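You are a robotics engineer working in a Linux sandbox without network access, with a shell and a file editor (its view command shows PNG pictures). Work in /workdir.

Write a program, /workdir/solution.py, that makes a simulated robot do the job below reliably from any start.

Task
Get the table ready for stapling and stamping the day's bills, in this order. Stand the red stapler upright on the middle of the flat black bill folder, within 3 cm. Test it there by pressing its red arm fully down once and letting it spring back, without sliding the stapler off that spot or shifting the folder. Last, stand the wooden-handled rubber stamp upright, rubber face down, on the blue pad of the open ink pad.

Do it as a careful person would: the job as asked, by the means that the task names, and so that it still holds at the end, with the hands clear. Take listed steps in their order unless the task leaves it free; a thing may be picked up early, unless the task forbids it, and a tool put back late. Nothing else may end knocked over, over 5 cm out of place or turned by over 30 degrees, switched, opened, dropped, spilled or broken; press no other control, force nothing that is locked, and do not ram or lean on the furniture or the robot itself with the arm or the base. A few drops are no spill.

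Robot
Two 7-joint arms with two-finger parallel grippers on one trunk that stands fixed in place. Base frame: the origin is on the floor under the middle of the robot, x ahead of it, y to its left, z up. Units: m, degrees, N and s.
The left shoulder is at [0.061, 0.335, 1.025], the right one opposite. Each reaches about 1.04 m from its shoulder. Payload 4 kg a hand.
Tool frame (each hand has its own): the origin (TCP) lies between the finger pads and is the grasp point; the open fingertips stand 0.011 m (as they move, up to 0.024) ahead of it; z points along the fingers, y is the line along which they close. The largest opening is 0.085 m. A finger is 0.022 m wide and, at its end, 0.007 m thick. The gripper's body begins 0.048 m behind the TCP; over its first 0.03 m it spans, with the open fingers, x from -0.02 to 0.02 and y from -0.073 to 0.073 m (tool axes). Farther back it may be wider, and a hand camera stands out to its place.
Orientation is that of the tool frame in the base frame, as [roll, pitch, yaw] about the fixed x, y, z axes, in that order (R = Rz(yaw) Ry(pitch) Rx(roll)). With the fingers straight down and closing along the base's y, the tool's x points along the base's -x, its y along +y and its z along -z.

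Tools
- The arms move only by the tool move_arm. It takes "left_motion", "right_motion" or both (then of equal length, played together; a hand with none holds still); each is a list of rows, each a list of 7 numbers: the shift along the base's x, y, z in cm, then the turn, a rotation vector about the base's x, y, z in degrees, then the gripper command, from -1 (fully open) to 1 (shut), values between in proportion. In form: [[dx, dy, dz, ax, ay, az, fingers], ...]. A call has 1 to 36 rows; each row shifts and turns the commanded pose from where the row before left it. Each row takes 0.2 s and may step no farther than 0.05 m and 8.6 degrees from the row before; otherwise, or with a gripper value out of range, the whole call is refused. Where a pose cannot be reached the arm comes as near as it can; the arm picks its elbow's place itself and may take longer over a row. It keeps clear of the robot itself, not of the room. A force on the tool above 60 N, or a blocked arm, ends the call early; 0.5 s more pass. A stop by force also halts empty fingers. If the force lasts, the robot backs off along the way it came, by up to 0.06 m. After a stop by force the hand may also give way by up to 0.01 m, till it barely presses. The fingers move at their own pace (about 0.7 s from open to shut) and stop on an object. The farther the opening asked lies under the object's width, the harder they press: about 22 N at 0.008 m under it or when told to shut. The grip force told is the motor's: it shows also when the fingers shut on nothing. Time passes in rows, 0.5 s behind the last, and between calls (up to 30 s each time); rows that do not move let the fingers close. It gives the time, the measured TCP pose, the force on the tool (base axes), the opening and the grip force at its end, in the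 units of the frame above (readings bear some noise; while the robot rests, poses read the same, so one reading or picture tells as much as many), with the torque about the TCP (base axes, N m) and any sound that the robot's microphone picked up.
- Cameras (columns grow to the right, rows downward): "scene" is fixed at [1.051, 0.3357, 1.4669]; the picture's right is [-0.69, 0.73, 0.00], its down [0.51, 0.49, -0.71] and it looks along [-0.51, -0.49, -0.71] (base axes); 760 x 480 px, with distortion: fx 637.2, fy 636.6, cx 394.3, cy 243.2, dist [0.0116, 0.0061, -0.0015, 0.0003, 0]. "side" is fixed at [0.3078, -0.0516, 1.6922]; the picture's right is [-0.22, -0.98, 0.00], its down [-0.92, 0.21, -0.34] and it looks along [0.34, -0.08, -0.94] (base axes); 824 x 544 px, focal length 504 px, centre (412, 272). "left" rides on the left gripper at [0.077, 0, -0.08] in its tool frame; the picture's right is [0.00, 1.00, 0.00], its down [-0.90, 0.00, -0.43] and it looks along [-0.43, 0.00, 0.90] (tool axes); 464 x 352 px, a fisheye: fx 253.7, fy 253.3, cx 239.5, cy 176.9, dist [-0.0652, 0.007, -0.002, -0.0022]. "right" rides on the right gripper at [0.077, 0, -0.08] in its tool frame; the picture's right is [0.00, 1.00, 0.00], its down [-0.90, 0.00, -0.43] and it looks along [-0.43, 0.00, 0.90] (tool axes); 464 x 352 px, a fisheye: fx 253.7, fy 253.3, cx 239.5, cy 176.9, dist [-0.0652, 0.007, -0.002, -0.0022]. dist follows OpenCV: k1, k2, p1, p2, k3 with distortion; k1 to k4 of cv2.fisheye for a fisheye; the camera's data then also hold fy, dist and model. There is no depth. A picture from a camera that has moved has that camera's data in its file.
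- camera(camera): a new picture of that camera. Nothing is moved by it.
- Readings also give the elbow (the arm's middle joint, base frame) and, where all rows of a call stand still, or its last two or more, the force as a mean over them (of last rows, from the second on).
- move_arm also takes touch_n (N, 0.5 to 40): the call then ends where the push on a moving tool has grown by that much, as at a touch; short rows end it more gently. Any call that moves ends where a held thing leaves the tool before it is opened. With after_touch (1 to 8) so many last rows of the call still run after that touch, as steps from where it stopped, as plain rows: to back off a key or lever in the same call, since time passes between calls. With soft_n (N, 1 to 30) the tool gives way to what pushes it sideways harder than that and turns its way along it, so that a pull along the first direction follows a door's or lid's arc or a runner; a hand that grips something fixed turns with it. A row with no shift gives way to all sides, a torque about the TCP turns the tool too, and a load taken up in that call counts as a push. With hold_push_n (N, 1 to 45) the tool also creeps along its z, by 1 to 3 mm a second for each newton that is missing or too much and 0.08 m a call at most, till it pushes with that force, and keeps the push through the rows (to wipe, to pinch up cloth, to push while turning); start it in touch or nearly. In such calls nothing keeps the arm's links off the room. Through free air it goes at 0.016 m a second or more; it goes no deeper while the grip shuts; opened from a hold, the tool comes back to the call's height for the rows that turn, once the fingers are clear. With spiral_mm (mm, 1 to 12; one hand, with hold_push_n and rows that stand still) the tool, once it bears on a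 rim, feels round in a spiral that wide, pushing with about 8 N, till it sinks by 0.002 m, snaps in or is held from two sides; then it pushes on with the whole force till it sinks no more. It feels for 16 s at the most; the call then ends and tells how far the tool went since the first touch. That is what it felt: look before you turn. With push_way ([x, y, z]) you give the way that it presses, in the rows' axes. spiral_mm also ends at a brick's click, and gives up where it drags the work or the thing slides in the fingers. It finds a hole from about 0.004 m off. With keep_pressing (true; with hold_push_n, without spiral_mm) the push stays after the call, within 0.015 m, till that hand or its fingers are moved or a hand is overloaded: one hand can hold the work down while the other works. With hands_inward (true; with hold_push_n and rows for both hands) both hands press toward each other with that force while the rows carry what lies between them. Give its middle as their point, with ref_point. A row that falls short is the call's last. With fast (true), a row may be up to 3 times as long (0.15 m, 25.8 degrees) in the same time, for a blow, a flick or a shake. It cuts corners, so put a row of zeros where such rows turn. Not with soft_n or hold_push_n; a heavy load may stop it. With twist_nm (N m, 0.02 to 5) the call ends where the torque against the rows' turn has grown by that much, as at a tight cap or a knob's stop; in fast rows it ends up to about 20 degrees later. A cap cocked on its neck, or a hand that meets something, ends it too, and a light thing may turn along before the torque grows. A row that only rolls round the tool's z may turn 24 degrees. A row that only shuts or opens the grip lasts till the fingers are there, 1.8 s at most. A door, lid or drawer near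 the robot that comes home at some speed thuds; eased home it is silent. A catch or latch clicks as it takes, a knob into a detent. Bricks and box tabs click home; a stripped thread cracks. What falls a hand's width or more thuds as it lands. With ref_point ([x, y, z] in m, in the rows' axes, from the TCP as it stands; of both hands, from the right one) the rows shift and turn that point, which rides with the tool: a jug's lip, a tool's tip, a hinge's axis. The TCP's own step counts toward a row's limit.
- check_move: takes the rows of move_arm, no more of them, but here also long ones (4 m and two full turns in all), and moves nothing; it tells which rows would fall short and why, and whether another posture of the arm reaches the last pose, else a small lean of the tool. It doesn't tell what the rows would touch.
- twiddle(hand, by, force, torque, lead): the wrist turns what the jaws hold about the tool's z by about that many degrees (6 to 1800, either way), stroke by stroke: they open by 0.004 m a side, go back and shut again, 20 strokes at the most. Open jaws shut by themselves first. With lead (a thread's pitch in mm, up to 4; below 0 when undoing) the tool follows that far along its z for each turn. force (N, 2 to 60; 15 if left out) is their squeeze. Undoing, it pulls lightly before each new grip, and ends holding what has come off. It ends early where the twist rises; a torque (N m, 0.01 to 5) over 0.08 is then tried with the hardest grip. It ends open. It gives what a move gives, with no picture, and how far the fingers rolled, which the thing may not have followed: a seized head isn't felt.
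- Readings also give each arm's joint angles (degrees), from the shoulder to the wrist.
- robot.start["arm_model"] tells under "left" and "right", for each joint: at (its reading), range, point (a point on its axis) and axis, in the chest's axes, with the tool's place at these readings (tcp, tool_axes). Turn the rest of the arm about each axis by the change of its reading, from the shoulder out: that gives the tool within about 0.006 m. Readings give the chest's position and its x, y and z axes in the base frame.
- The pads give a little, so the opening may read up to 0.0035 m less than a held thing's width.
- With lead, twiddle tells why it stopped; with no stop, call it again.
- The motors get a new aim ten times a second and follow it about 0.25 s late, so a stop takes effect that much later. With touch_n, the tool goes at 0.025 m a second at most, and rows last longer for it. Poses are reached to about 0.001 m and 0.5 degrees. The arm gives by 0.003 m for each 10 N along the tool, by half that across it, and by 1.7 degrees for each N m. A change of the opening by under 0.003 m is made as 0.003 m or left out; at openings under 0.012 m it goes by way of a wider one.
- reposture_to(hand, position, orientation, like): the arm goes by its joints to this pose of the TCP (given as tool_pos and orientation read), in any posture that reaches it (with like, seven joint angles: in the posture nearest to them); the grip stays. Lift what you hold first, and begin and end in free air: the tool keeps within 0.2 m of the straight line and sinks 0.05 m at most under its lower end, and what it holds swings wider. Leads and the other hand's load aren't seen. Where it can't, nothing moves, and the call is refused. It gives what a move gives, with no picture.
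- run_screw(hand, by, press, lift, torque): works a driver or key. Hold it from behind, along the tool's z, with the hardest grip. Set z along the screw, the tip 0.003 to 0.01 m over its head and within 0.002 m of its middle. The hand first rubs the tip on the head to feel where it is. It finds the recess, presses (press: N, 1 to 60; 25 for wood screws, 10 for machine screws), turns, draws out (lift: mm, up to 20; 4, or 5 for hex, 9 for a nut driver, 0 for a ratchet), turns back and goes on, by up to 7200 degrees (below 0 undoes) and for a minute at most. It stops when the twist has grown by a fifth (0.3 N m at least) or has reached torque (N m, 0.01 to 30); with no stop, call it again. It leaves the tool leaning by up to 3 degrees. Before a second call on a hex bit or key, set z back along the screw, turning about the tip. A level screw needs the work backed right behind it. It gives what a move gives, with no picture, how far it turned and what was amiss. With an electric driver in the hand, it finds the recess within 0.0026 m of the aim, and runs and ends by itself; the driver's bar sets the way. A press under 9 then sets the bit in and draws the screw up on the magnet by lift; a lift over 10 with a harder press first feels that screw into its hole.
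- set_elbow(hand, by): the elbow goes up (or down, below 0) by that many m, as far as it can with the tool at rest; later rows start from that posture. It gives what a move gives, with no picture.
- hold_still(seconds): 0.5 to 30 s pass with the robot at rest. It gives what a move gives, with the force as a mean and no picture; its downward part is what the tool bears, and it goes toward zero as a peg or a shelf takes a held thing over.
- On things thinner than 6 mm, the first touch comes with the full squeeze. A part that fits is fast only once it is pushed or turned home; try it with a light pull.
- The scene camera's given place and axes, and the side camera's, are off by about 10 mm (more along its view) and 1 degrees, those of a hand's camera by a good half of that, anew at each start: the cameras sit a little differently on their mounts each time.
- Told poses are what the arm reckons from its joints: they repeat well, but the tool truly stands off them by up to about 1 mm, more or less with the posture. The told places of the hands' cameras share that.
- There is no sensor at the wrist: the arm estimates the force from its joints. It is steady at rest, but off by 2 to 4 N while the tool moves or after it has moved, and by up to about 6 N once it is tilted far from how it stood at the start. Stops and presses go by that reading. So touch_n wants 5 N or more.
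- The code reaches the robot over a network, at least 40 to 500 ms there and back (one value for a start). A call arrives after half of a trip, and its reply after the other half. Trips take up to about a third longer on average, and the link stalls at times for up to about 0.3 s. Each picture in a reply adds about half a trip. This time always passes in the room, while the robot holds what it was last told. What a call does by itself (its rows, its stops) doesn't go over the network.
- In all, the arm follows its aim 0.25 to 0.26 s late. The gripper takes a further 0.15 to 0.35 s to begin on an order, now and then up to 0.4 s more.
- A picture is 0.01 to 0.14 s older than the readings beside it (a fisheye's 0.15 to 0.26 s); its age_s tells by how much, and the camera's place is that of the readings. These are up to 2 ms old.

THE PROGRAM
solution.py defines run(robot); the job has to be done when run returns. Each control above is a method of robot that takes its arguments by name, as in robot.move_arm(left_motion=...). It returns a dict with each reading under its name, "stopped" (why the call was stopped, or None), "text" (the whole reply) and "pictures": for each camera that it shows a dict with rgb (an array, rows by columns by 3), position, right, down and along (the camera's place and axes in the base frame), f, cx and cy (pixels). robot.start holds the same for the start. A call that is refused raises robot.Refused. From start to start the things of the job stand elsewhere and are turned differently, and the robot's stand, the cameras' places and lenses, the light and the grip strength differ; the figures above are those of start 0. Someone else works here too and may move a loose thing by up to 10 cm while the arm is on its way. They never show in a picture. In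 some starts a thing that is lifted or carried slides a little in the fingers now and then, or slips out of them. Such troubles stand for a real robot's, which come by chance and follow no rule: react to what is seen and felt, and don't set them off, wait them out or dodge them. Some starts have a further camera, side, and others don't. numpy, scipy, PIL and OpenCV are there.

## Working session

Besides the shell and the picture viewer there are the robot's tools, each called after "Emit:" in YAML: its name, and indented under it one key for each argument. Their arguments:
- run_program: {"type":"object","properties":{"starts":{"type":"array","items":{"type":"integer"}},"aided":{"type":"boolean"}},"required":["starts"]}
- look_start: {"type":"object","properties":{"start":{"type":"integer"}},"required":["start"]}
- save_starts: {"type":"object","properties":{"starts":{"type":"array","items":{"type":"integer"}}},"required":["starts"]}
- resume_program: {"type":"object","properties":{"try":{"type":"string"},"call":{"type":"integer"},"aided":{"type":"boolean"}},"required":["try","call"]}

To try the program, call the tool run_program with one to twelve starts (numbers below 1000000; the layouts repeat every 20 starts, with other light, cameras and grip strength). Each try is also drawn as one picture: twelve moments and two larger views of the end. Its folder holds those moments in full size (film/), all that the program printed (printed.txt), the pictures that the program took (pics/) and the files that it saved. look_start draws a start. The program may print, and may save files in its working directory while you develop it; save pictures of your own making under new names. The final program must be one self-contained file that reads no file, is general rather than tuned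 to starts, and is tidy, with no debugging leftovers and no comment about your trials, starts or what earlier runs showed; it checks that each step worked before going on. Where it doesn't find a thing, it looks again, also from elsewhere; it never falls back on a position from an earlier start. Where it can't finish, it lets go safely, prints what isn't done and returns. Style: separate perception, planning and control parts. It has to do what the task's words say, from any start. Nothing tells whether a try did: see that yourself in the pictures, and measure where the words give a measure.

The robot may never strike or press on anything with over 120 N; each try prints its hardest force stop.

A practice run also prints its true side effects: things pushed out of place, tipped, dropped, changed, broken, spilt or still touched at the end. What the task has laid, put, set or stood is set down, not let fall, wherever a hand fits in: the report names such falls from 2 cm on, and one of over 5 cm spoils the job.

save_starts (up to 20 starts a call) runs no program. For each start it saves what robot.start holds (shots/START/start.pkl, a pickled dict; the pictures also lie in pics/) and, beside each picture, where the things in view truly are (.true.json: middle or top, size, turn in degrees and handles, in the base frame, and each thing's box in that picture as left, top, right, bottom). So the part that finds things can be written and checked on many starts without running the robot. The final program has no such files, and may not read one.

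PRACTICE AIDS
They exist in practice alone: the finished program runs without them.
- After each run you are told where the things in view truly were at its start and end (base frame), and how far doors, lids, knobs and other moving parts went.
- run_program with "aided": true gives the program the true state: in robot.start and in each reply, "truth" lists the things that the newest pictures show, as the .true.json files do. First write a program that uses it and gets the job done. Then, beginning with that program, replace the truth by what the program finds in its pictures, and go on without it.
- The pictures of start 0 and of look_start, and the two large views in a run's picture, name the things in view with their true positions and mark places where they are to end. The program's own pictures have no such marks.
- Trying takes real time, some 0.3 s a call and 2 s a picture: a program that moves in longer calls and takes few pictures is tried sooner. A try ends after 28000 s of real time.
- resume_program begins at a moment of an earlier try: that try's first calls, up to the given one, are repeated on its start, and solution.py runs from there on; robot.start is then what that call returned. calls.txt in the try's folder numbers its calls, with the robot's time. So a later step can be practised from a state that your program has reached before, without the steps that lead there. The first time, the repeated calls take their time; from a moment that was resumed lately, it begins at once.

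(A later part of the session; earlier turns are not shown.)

```bash
cd /workdir; ls -R runs | head -60; cat runs/002_start2/calls.txt; grep -v "^right_\|^chest\|elbow" runs/002_start2/printed.txt | cut -c1-600
```

```text
runs:
002_start2

runs/002_start2:
calls.txt
film
film.png
pics
printed.txt
solution.py

runs/002_start2/film:
00_0s.png
01_5s.png
02_5s.png
03_11s.png
04_11s.png
05_17s.png
06_17s.png
07_23s.png
08_23s.png
09_23s.png
10_23s.png
11_28s.png

runs/002_start2/pics:
000_left.json
000_left.png
000_right.json
000_right.png
000_scene.json
000_scene.png
000_side.json
000_side.png
002_left.json
002_left.png
005_left.json
005_left.png
008_left.json
008_left.png
010_left.json
010_left.png
013_left.json
013_left.png
015_left.json
015_left.png
018_left.json
018_left.png
021_left.json
021_left.png
024_left.json
024_left.png
025_scene.json
025_scene.png
027_left.json
027_left.png
029_left.json
029_left.png
1 1.7 s move_arm
2 2.0 s camera
3 2.4 s check_move
4 3.7 s move_arm
5 4.0 s camera
6 5.5 s move_arm
7 5.7 s camera
8 7.3 s move_arm
9 7.6 s camera
10 10.9 s move_arm
11 11.1 s camera
12 14.9 s move_arm
13 15.2 s camera
14 17.2 s move_arm
15 17.5 s camera
16 19.4 s move_arm
17 21.2 s move_arm
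18 21.6 s camera
19 22.8 s move_arm
20 23.0 s camera
21 23.4 s camera
22 25.2 s move_arm
23 25.5 s camera
24 27.3 s move_arm
25 27.6 s camera
{'stapler': {'name': 'stapler', 'centre': [0.626, 0.04, 0.766], 'size': [0.15, 0.038, 0.032], 'yaw': -90.0, 'tilt': 0, 'foot_top_z': [0.75, 0.782]}, 'bill folder': {'name': 'bill folder', 'centre': [0.401, -0.05, 0.756], 'size': [0.16, 0.24, 0.012], 'yaw': -176.0, 'tilt': 0, 'foot_top_z': [0.75, 0.762]}, 'stapler arm': {'name': 'stapler arm', 'centre': [0.626, 0.038, 0.791], 'handles': [[0.626, 0.08, 0.806]], 'moves': 'turns', 'axis': [-1.0, 0.0, 0.0], 'pivot': [0.626, -0.019, 0.774], 'now': -0.0, 'shut_open': [0.0, 9.0]}, 'rubber stamp': {'name': 'rubber stamp', 'centre': [0.747, -0.015, 0.78
GO [0.626 0.04  0.916] 5 pics []
t: 1.7
left_tool_pos: [0.6261, 0.0408, 0.9163]
left_orientation: [179.9, -0.1, 179.9]
left_contact_force: [-1.3, 1.4, 1.6]
left_torque: [-0.14, -0.09, 0.12]
left_width: 0.0853
left_grasp_force: 0.0
left_joint angles: [18.6, 53.4, -23.2, 49.4, 18.7, 80.3, 143.8]
left joints allow a turn about the tool's z of: [40.0, -350.0]
dict_keys(['stopped', 'text', 'taken', 'truth', 'pictures']) taken
{'stopped': None, 'text': 'left hand would fall short: row 1, 2 (row 1: joint 4 at its end (1 is at the shoulder); short by 0.22 m and 0.0 degrees; no clear posture reaches the last pose from here)', 'left hand would fall short': 'row 1, 2 (row 1: joint 4 at its end (1 is at the shoulder); short by 0.22 m and 0.0 degrees; no clear posture reaches the last pose from here)', 'truth': [{'name': 'stapler', 'centre': [0.626, 0.04, 0.766], 'size': [0.15, 0.038, 0.032], 'yaw': -90.0, 'tilt': 0, 'foot_top_z': [0.75, 0.782]}, {'name': 'bill folder', 'centre': [0.401, -0.05, 0.756], 'size': [0.16, 0.24,
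GO [0.546 0.04  0.846] 3 pics []
t: 3.7
left_tool_pos: [0.5457, 0.0392, 0.8466]
left_orientation: [-180.0, 0.2, -180.0]
left_contact_force: [-1.4, -0.8, 0.5]
left_torque: [0.2, -0.16, 0.19]
left_width: 0.0853
left_grasp_force: 0.0
left_joint angles: [18.5, 47.7, -23.4, 76.1, 19.9, 60.1, 135.1]
left joints allow a turn about the tool's z of: [60.0, -360.0]
GO [0.586 0.04  0.866] 3 pics []
t: 5.5
left_tool_pos: [0.5858, 0.0396, 0.8655]
left_orientation: [-179.7, 19.6, -179.9]
left_contact_force: [-0.8, 0.1, -0.7]
left_torque: [-0.06, -0.16, 0.06]
left_width: 0.0853
left_grasp_force: 0.0
left_joint angles: [25.5, 40.1, -14.3, 88.9, 32.5, 39.8, 121.6]
left joints allow a turn about the tool's z of: [70.0, -360.0]
GO [0.626 0.04  0.866] 3 pics []
t: 7.3
left_tool_pos: [0.626, 0.041, 0.866]
left_orientation: [179.6, 0.4, -180.0]
left_contact_force: [-3.6, 1.1, 0.1]
left_torque: [0.01, -0.45, 0.09]
left_width: 0.0853
left_grasp_force: 0.1
left_joint angles: [19.2, 55.0, -20.3, 55.0, 17.8, 72.5, 143.4]
left joints allow a turn about the tool's z of: [40.0, -350.0]
GO [0.626 0.04  0.866] 12 pics []
t: 10.9
left_tool_pos: [0.6265, 0.0391, 0.8662]
left_orientation: [-179.9, -0.2, -90.2]
left_contact_force: [-2.3, 0.7, -1.5]
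left_torque: [-0.06, -0.4, 0.18]
left_width: 0.0853
left_grasp_force: 0.1
left_joint angles: [26.1, 53.5, -2.2, 55.1, 1.7, 71.3, 62.2]
left joints allow a turn about the tool's z of: [130.0, -260.0]
GO [ 0.747 -0.015  0.889] 12 pics []
t: 14.9
left_tool_pos: [0.744, -0.0142, 0.8881]
left_orientation: [-179.7, 10.4, -179.9]
left_contact_force: [-1.2, -1.2, -1.8]
left_torque: [0.39, -0.01, 0.13]
left_width: 0.0853
left_grasp_force: 0.1
left_joint angles: [28.4, 76.0, -9.5, 2.4, 14.2, 92.4, 151.7]
left joints allow a turn about the tool's z of: [0.0, 0.0]
GO [ 0.737 -0.015  0.859] 3 pics []
t: 17.2
left_tool_pos: [0.7394, -0.0154, 0.8595]
left_orientation: [179.8, 29.9, 179.9]
left_contact_force: [-1.8, -0.2, -0.6]
left_torque: [0.2, -0.35, 0.37]
left_width: 0.0853
left_grasp_force: 0.1
left_joint angles: [30.0, 55.7, -7.5, 60.2, 33.2, 43.1, 126.8]
left joints allow a turn about the tool's z of: [60.0, -350.0]
GO [0.626 0.04  0.866] 4 pics []
t: 19.4
left_tool_pos: [0.6265, 0.0401, 0.8659]
left_orientation: [179.9, -0.1, -180.0]
left_contact_force: [-0.9, 2.8, 0.4]
left_torque: [-0.24, -0.18, 0.15]
left_width: 0.0853
left_grasp_force: 0.0
left_joint angles: [18.8, 55.5, -21.3, 54.2, 18.3, 73.2, 143.3]
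left joints allow a turn about the tool's z of: [40.0, -350.0]
GO [0.626 0.04  0.771] 5 pics []
t: 21.2
left_tool_pos: [0.6267, 0.0388, 0.8037]
left_orientation: [-179.7, 1.0, -180.0]
left_contact_force: [-17.3, 8.7, 46.3]
left_torque: [0.23, 0.04, 0.16]
left_width: 0.0868
left_grasp_force: 2.5
left_joint angles: [18.5, 58.9, -20.8, 59.5, 20.0, 63.8, 141.6]
left joints allow a turn about the tool's z of: [40.0, -360.0]
heard: thud
GO [0.626 0.04  0.771] 1 pics []
t: 22.8
left_tool_pos: [0.6279, 0.0415, 0.8119]
left_orientation: [179.3, 1.1, -179.5]
left_contact_force: [-8.8, 6.3, 17.5]
left_torque: [1.07, -0.04, 0.43]
left_width: 0.0765
left_grasp_force: 13.6
left_joint angles: [18.8, 58.4, -20.7, 58.6, 20.5, 65.6, 140.9]
left joints allow a turn about the tool's z of: [40.0, -360.0]
stops so far: 1, the hardest at 90 N
stopped in row 1 (left hand): the force on the tool passed its limit at 90 N (the readings are from after the stop); the commanded pose is now the measured one
GO [0.626 0.04  0.811] 1 pics []
t: 25.2
left_tool_pos: [0.6313, 0.0406, 0.8216]
left_orientation: [-179.4, 0.6, 179.9]
left_contact_force: [-6.1, 9.4, 29.7]
left_torque: [0.17, 0.09, 0.04]
left_width: 0.0324
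left_grasp_force: 13.3
left_joint angles: [17.9, 58.3, -21.7, 57.2, 19.8, 66.8, 142.6]
left joints allow a turn about the tool's z of: [40.0, -360.0]
stops so far: 1, the hardest at 90 N
GO [ 0.401 -0.05   0.811] 9 pics []
t: 27.3
left_tool_pos: [0.5762, 0.0163, 0.7983]
left_orientation: [-179.0, -0.5, 179.5]
left_contact_force: [-0.2, -0.8, -1.4]
left_torque: [0.25, 0.15, 0.1]
left_width: 0.0
left_grasp_force: 23.4
left_joint angles: [20.2, 55.7, -22.2, 68.3, 19.9, 59.5, 137.0]
left joints allow a turn about the tool's z of: [50.0, -360.0]
stops so far: 1, the hardest at 90 N
stopped in row 3 (left hand): the held thing left the tool; the commanded pose is now the measured one
Traceback (most recent call last):
  File "solution.py", line 40, in run
    go('left',[f[0],f[1],s[2]+.0],frame(0),1,step=.004,touch_n=6); pic('left')
    ~~^^^^^^^^^^^^^^^^^^^^^^^^^^^^^^^^^^^^^^^^^^^^^^^^^^^^^^^^^^^
  File "solution.py", line 16, in go
    r=robot.move_arm(**{h+'_motion':[list(map(float,x)) for x in rows]},**kw)
Refused: the rows must be a list of 1 to 36 entries
```

View /workdir/runs/002_start2/film.png

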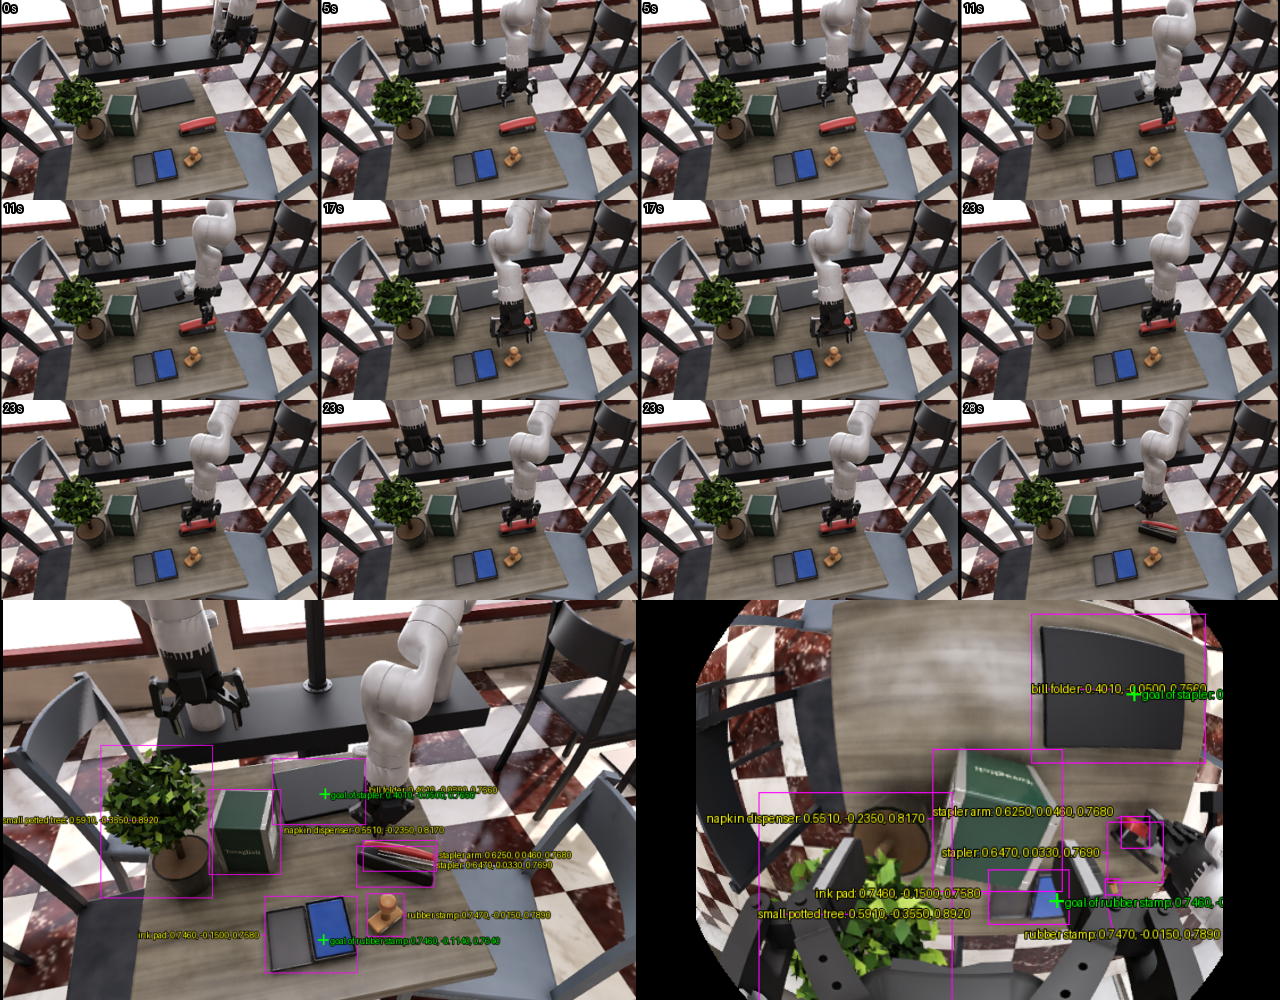

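```bash
cd /workdir; cat > mont.py <<'E'
import sys,cv2,numpy as np,os
out,cols,scale=sys.argv[1],int(sys.argv[2]),float(sys.argv[3])
ims=[]
for f in sys.argv[4:]:
    im=cv2.imread(f); im=cv2.resize(im,None,fx=scale,fy=scale,interpolation=cv2.INTER_CUBIC if scale>1 else cv2.INTER_AREA)
    cv2.putText(im,os.path.basename(f)[:-4],(5,18),0,.55,(0,255,255),2); ims.append(im)
H=max(i.shape[0] for i in ims);W=max(i.shape[1] for i in ims)
ims=[cv2.copyMakeBorder(i,0,H-i.shape[0],0,W-i.shape[1],0) for i in ims]
while len(ims)%cols: ims.append(ims[0]*0)
cv2.imwrite(out,np.vstack([np.hstack(ims[k:k+cols]) for k in range(0,len(ims),cols)]))
E
cd runs/002_start2/pics; python3 /workdir/mont.py /workdir/my/m.png 2 1.6 002_left.png 005_left.png 008_left.png 013_left.png 015_left.png 018_left.png; cat 013_left.json
```

```text
{"position": [0.6247, -0.0379, 0.9463], "right": [-1.0, 0.0002, -0.0009], "down": [-0.0001, 0.9042, 0.4271], "along": [0.0009, 0.4271, -0.9042], "f": 253.7, "cx": 239.5, "cy": 176.9, "fy": 253.3, "dist": [-0.0652, 0.007, -0.002, -0.0022], "model": "fisheye", "age_s": 0.241}
```

View /workdir/my/m.png

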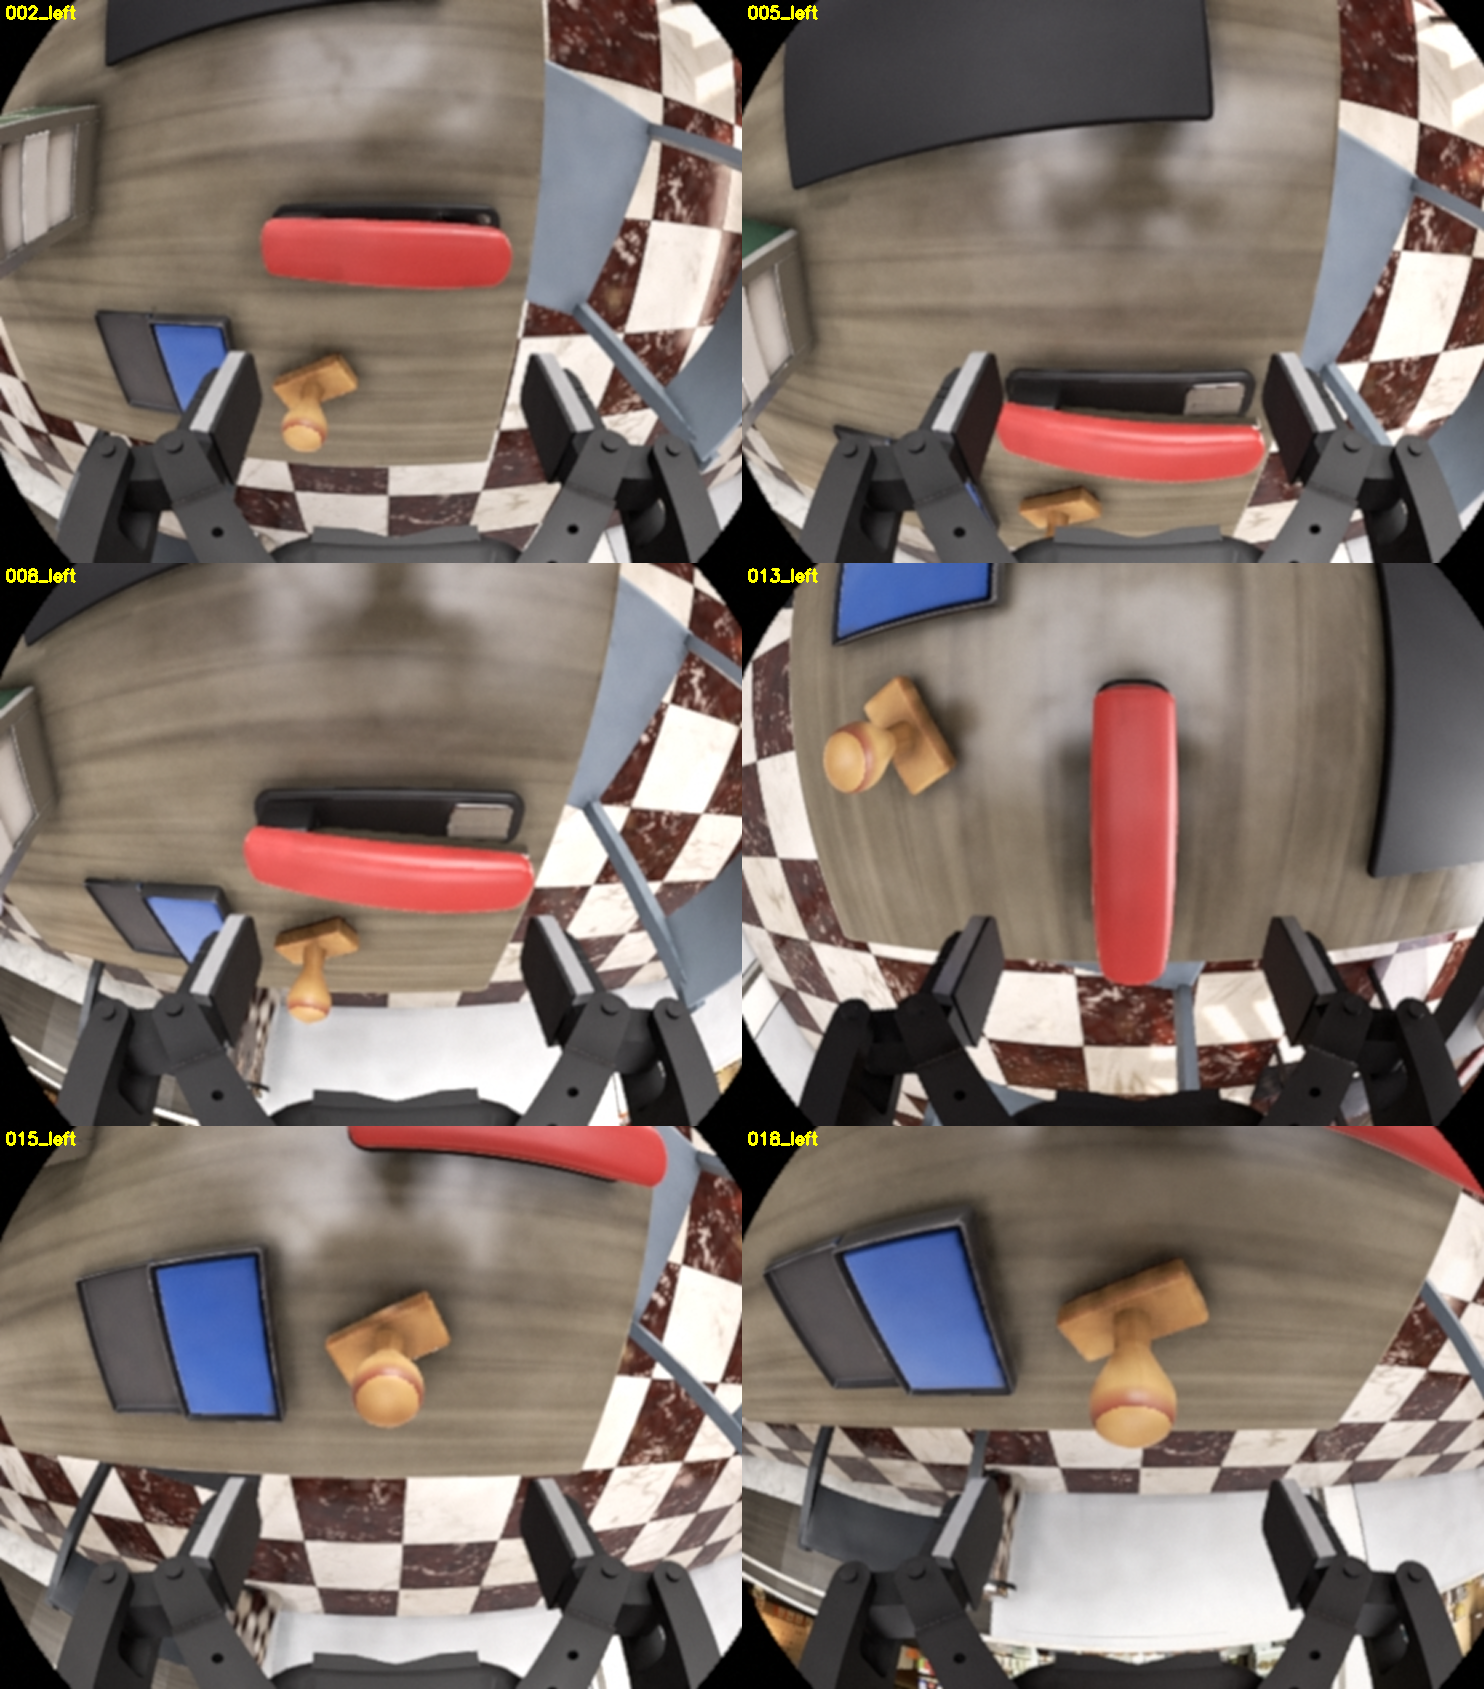

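```bash
cd /workdir; python3 -c "
import pickle,numpy as np,cv2,json
ims=[]
for i,n in [(8,'stapler'),(2,'stapler'),(5,'stapler'),(16,'stapler'),(8,'rubber stamp'),(14,'rubber stamp'),(16,'rubber stamp'),(18,'rubber stamp')]:
    im=cv2.imread(f'shots/{i}/pics/000_scene.png')
    t=[t for t in json.load(open(f'shots/{i}/pics/000_scene.true.json'))['things'] if t['name']==n][0]
    b=t['box']; cx,cy=(b[0]+b[2])//2,(b[1]+b[3])//2-(8 if n=='stapler' else 0)
    r=62 if n=='stapler' else 42
    im=cv2.copyMakeBorder(im,100,100,100,100,0)
    c=im[cy+100-r:cy+100+r,cx+100-r:cx+100+r]
    c=(255*(c/255.)**.7).astype(np.uint8)
    ims.append(cv2.resize(c,(380,380),interpolation=cv2.INTER_CUBIC))
cv2.imwrite('my/m.png',np.vstack([np.hstack(ims[:4]),np.hstack(ims[4:])]))
"
```

```text
(no output)
```

View /workdir/my/m.png

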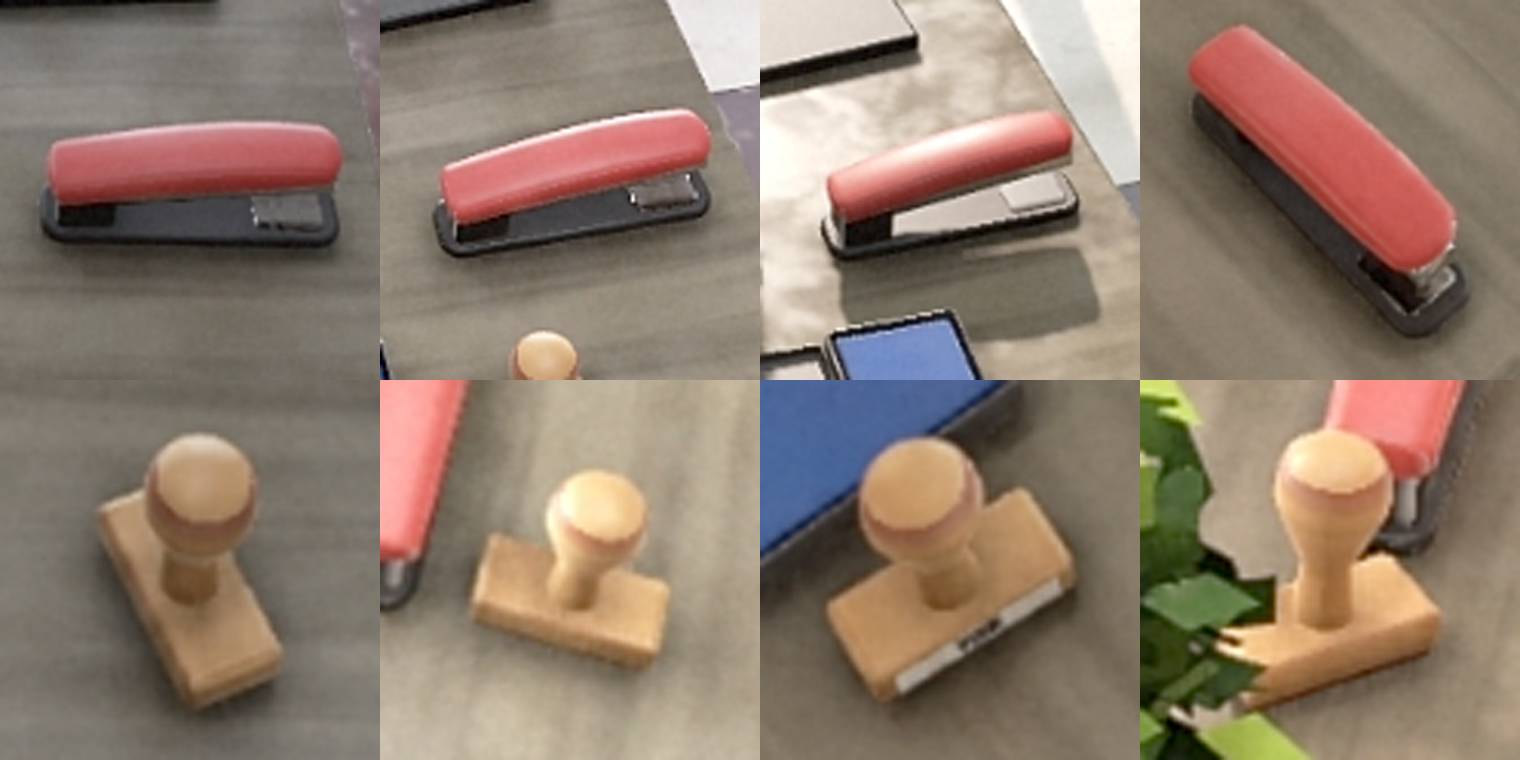

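```bash
cd /workdir; cat > explib.py <<'E'
import numpy as np, pickle
from scipy.spatial.transform import Rotation as Rot
def pose(r,h):
    return np.array(r[h+'_tool_pos']), Rot.from_euler('xyz',r[h+'_orientation'],degrees=True).as_matrix()
def frame(yaw,tilt=0):
    return Rot.from_euler('z',yaw,degrees=True).as_matrix()@Rot.from_euler('y',-tilt,degrees=True).as_matrix()@np.diag([-1.,1,-1])
class X:
    def __init__(s,robot):
        s.robot=robot; s.r=robot.start; s.log=[]; s.cmd={h:pose(s.r,h) for h in('left','right')}; s.T={}; s.upd(s.r)
    def upd(s,r):
        for t in r.get('truth',[]): s.T[t['name']+('_top' if 'top' in t else '')]=t
    def go(s,h,p,R,g,step=.04,n=None,tag='',**kw):
        p0,R0=s.cmd[h]
        d=np.array(p)-p0; w=Rot.from_matrix(R@R0.T).as_rotvec(degrees=True)
        n=n or int(min(36,max(1,np.ceil(np.linalg.norm(d)/step),np.ceil(np.linalg.norm(w)/8))))
        rows=[[*(d/n*100),*(w/n),g]]*n
        r=s.robot.move_arm(**{h+'_motion':[list(map(float,x)) for x in rows]},**kw)
        s.r=r; s.upd(r)
        s.cmd[h]=pose(r,h) if r['stopped'] else (np.array(p,float),R)
        print(tag,'t',r['t'],'to',np.round(p,4),'at',r[h+'_tool_pos'],r[h+'_orientation'],'F',r[h+'_contact_force'],'w',r[h+'_width'],r[h+'_grasp_force'],'q',r[h+'_joint angles'],r['stopped'],r['text'].split('chest axes')[-1].split('\n')[1:])
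        return r
    def pic(s,c,show=()):
        r=s.robot.camera(camera=c); s.upd(r); s.log.append((c,s.r,r))
        for k in show: print('   ',{a:b for a,b in s.T[k].items() if a in('name','centre','yaw','tilt','now','foot_top_z')})
        return r
    def save(s): pickle.dump(s.log,open('log.pkl','wb'))
E
cat explib.py > solution.py; cat >> solution.py <<'E'
def run(robot):
    x=X(robot); go=x.go; pic=x.pic; T=x.T
    s=np.array(T['stapler']['centre']); m=np.array(T['rubber stamp']['centre']); f=np.array(T['bill folder']['centre']); k=np.array(T['ink pad_top']['top'])
    L='left'
    def still(g=-1): go(L,*x.cmd[L],g,n=1)
    for p,R in [(s+[0,0,.25],frame(0)),(s+[0,0,.13],frame(0)),(s+[-.06,0,.08],frame(0,10)),(s+[-.02,0,.09],frame(0,40)),
                (m+[-.01,0,.075],frame(0,45)),(m+[0,0,.075],frame(-45,45)),(m+[0,0,.08],frame(-90,45)),(m+[0,0,.09],frame(-70,20)),(s+[0,-.0,.12],frame(-45,0)),(s+[0,0.0,.12],frame(-20,0)),(s+[0,0.0,.13],frame(45,0)),(s+[0,0.0,.13],frame(135,0)),(s+[-.02,0.0,.1],frame(180,20)),(s+[0,0.0,.11],frame(90,0))]:
        go(L,p,R,-1); still(); pic(L)
    R=frame(90)
    go(L,s+[0,0,.03],R,-1,step=.02); 
    go(L,s+[0,0,.03],R,1,tag='arm grip'); still(1); pic(L,['stapler','stapler arm'])
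    go(L,s+[0,0,.03],R,-.5)
    go(L,s+[0,0,.01],R,-.5,step=.005,touch_n=6)
    go(L,s+[0,0,.01],R,1,tag='base grip'); still(1); pic(L,['stapler','stapler arm'])
    go(L,s+[0,0,.05],R,1,step=.01); pic(L,['stapler','stapler arm']); pic('scene')
    go(L,[f[0],f[1],s[2]+.05],R,1,step=.02); pic(L,['stapler','stapler arm'])
    go(L,[f[0],f[1],s[2]+.015],R,1,step=.002,touch_n=6); pic(L,['stapler','stapler arm'])
    p,_=x.cmd[L]
    go(L,p,R,-.5)
    go(L,p+[0,0,.08],R,-.5); pic(L,['stapler','stapler arm'])
    go(L,p+[0,0.04,.08],R,1); still(1);pic(L)
    go(L,p+[0,0.04,.06],R,1,step=.004)
    for i in range(20):
        q,_=x.cmd[L]
        go(L,q-[0,0,.002],R,1,n=1); r=go(L,*x.cmd[L],1,n=2,tag='PRESS'); 
        if i%2==0: pic(L,['stapler','stapler arm'])
        if abs(r['left_contact_force'][2])>45: break
    pic(L,['stapler','stapler arm']);pic('scene')
    go(L,p+[0,0.04,.08],R,1,step=.005);pic(L,['stapler','stapler arm'])
    x.save()
E
```

```text
(no output)
```

Emit:
run_program:
  starts: [17]
  aided: true

```text
start 17: the program ran to its end; ended at 110 s after 119 calls; force stops 0; side effects: none; picture: runs/003_start17/film.png
truly, at the start (base frame, m): stapler middle [0.55, 0.038, 0.766], turned -90.0 degrees; bill folder middle [0.325, -0.052, 0.756], turned -176.0 degrees; stapler arm middle [0.55, 0.036, 0.791], turned to -0.0 degrees (shut 0.0, open 9.0); rubber stamp middle [0.657, -0.003, 0.789], turned 4.0 degrees; ink pad top [0.651, -0.157, 0.764], turned 153.0 degrees; small potted tree middle [0.515, -0.357, 0.892], turned 180.0 degrees; napkin dispenser middle [0.475, -0.237, 0.817], turned 166.0 degrees; ink pad middle [0.635, -0.189, 0.758], turned 153.0 degrees
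truly, at the end (base frame, m): stapler middle [0.327, -0.054, 0.778], turned -91.0 degrees; bill folder middle [0.325, -0.05, 0.756], turned -176.0 degrees; stapler arm middle [0.327, -0.056, 0.803], turned to -0.0 degrees (shut 0.0, open 9.0); rubber stamp middle [0.657, -0.003, 0.789], turned 4.0 degrees; ink pad top [0.651, -0.157, 0.764], turned 153.0 degrees; small potted tree middle [0.515, -0.357, 0.892], turned 180.0 degrees; napkin dispenser middle [0.475, -0.237, 0.817], turned 166.0 degrees; ink pad middle [0.635, -0.189, 0.758], turned 153.0 degrees
truly, parts that move: stapler arm turns from 0 (shut) to 9 (open) degrees: -0 at the start, -0 to 9 on the way, -0 at the end
6 ] at [0.3278, -0.0117, 0.8297] [-179.5, -0.9, -90.0] F [-2.8, 6.2, 31.0] w 0.0 19.6 q [92.8, 49.1, 67.6, 108.8, 125.9, -60.6, -91.8] None []
 t 99.7 to [ 0.3254 -0.0116  0.814 ] at [0.328, -0.0118, 0.8297] [-179.6, -1.0, -90.0] F [-3.9, 7.5, 36.3] w 0.0 19.7 q [92.7, 49.1, 67.5, 108.8, 125.9, -60.6, -91.7] None []
PRESS t 100.7 to [ 0.3254 -0.0116  0.814 ] at [0.3281, -0.0121, 0.8296] [-179.5, -1.1, -90.0] F [-3.7, 6.9, 36.0] w 0.0 20.3 q [92.7, 49.1, 67.5, 108.8, 125.8, -60.5, -91.7] None []
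    {'name': 'stapler', 'centre': [0.328, -0.057, 0.778], 'yaw': -91.0, 'tilt': 0, 'foot_top_z': [0.762, 0.794]}
    {'name': 'stapler arm', 'centre': [0.328, -0.056, 0.794], 'now': 9.0}
 t 101.6 to [ 0.3254 -0.0116  0.812 ] at [0.3283, -0.0122, 0.8295] [-179.5, -1.3, -90.1] F [-4.5, 5.8, 40.1] w 0.0 19.7 q [92.6, 49.0, 67.4, 109.0, 125.6, -60.3, -91.3] None []
PRESS t 102.6 to [ 0.3254 -0.0116  0.812 ] at [0.3284, -0.0123, 0.8295] [-179.5, -1.4, -90.1] F [-4.0, 5.5, 39.7] w 0.0 20.3 q [92.6, 48.9, 67.4, 109.0, 125.6, -60.3, -91.3] None []
 t 103.4 to [ 0.3254 -0.0116  0.81  ] at [0.3286, -0.0125, 0.8295] [-179.5, -1.5, -90.2] F [-5.2, 6.9, 44.8] w 0.0 20.1 q [92.5, 48.9, 67.3, 109.0, 125.5, -60.3, -91.2] None []
PRESS t 104.4 to [ 0.3254 -0.0116  0.81  ] at [0.3288, -0.0127, 0.8295] [-179.5, -1.5, -90.2] F [-4.7, 6.1, 44.4] w 0.0 20.3 q [92.5, 48.9, 67.3, 109.0, 125.5, -60.2, -91.2] None []
    {'name': 'stapler', 'centre': [0.329, -0.058, 0.778], 'yaw': -91.0, 'tilt': 0, 'foot_top_z': [0.762, 0.794]}
    {'name': 'stapler arm', 'centre': [0.329, -0.057, 0.794], 'now': 9.0}
 t 105.4 to [ 0.3254 -0.0116  0.808 ] at [0.329, -0.013, 0.8294] [-179.4, -1.6, -90.1] F [-3.8, 7.1, 48.4] w 0.0 20.1 q [92.6, 48.8, 67.3, 109.1, 125.3, -60.0, -91.1] None []
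PRESS t 106.4 to [ 0.3254 -0.0116  0.808 ] at [0.3291, -0.0133, 0.8294] [-179.3, -1.7, -90.1] F [-3.7, 6.8, 48.2] w 0.0 20.2 q [92.6, 48.9, 67.3, 109.1, 125.3, -60.0, -91.1] None []
    {'name': 'stapler', 'centre': [0.329, -0.058, 0.778], 'yaw': -91.0, 'tilt': 0, 'foot_top_z': [0.762, 0.794]}
    {'name': 'stapler arm', 'centre': [0.329, -0.058, 0.794], 'now': 9.0}
 t 109.7 to [ 0.3254 -0.0116  0.868 ] at [0.3249, -0.0114, 0.8678] [-179.8, 0.0, -90.1] F [-2.0, 0.8, -0.4] w 0.0 23.4 q [95.4, 46.4, 71.7, 106.1, 131.0, -65.6, -95.7] None []
    {'name': 'stapler', 'centre': [0.327, -0.054, 0.778], 'yaw': -91.0, 'tilt': 0, 'foot_top_z': [0.762, 0.794]}
    {'name': 'stapler arm', 'centre': [0.327, -0.056, 0.803], 'now': -0.0}
```

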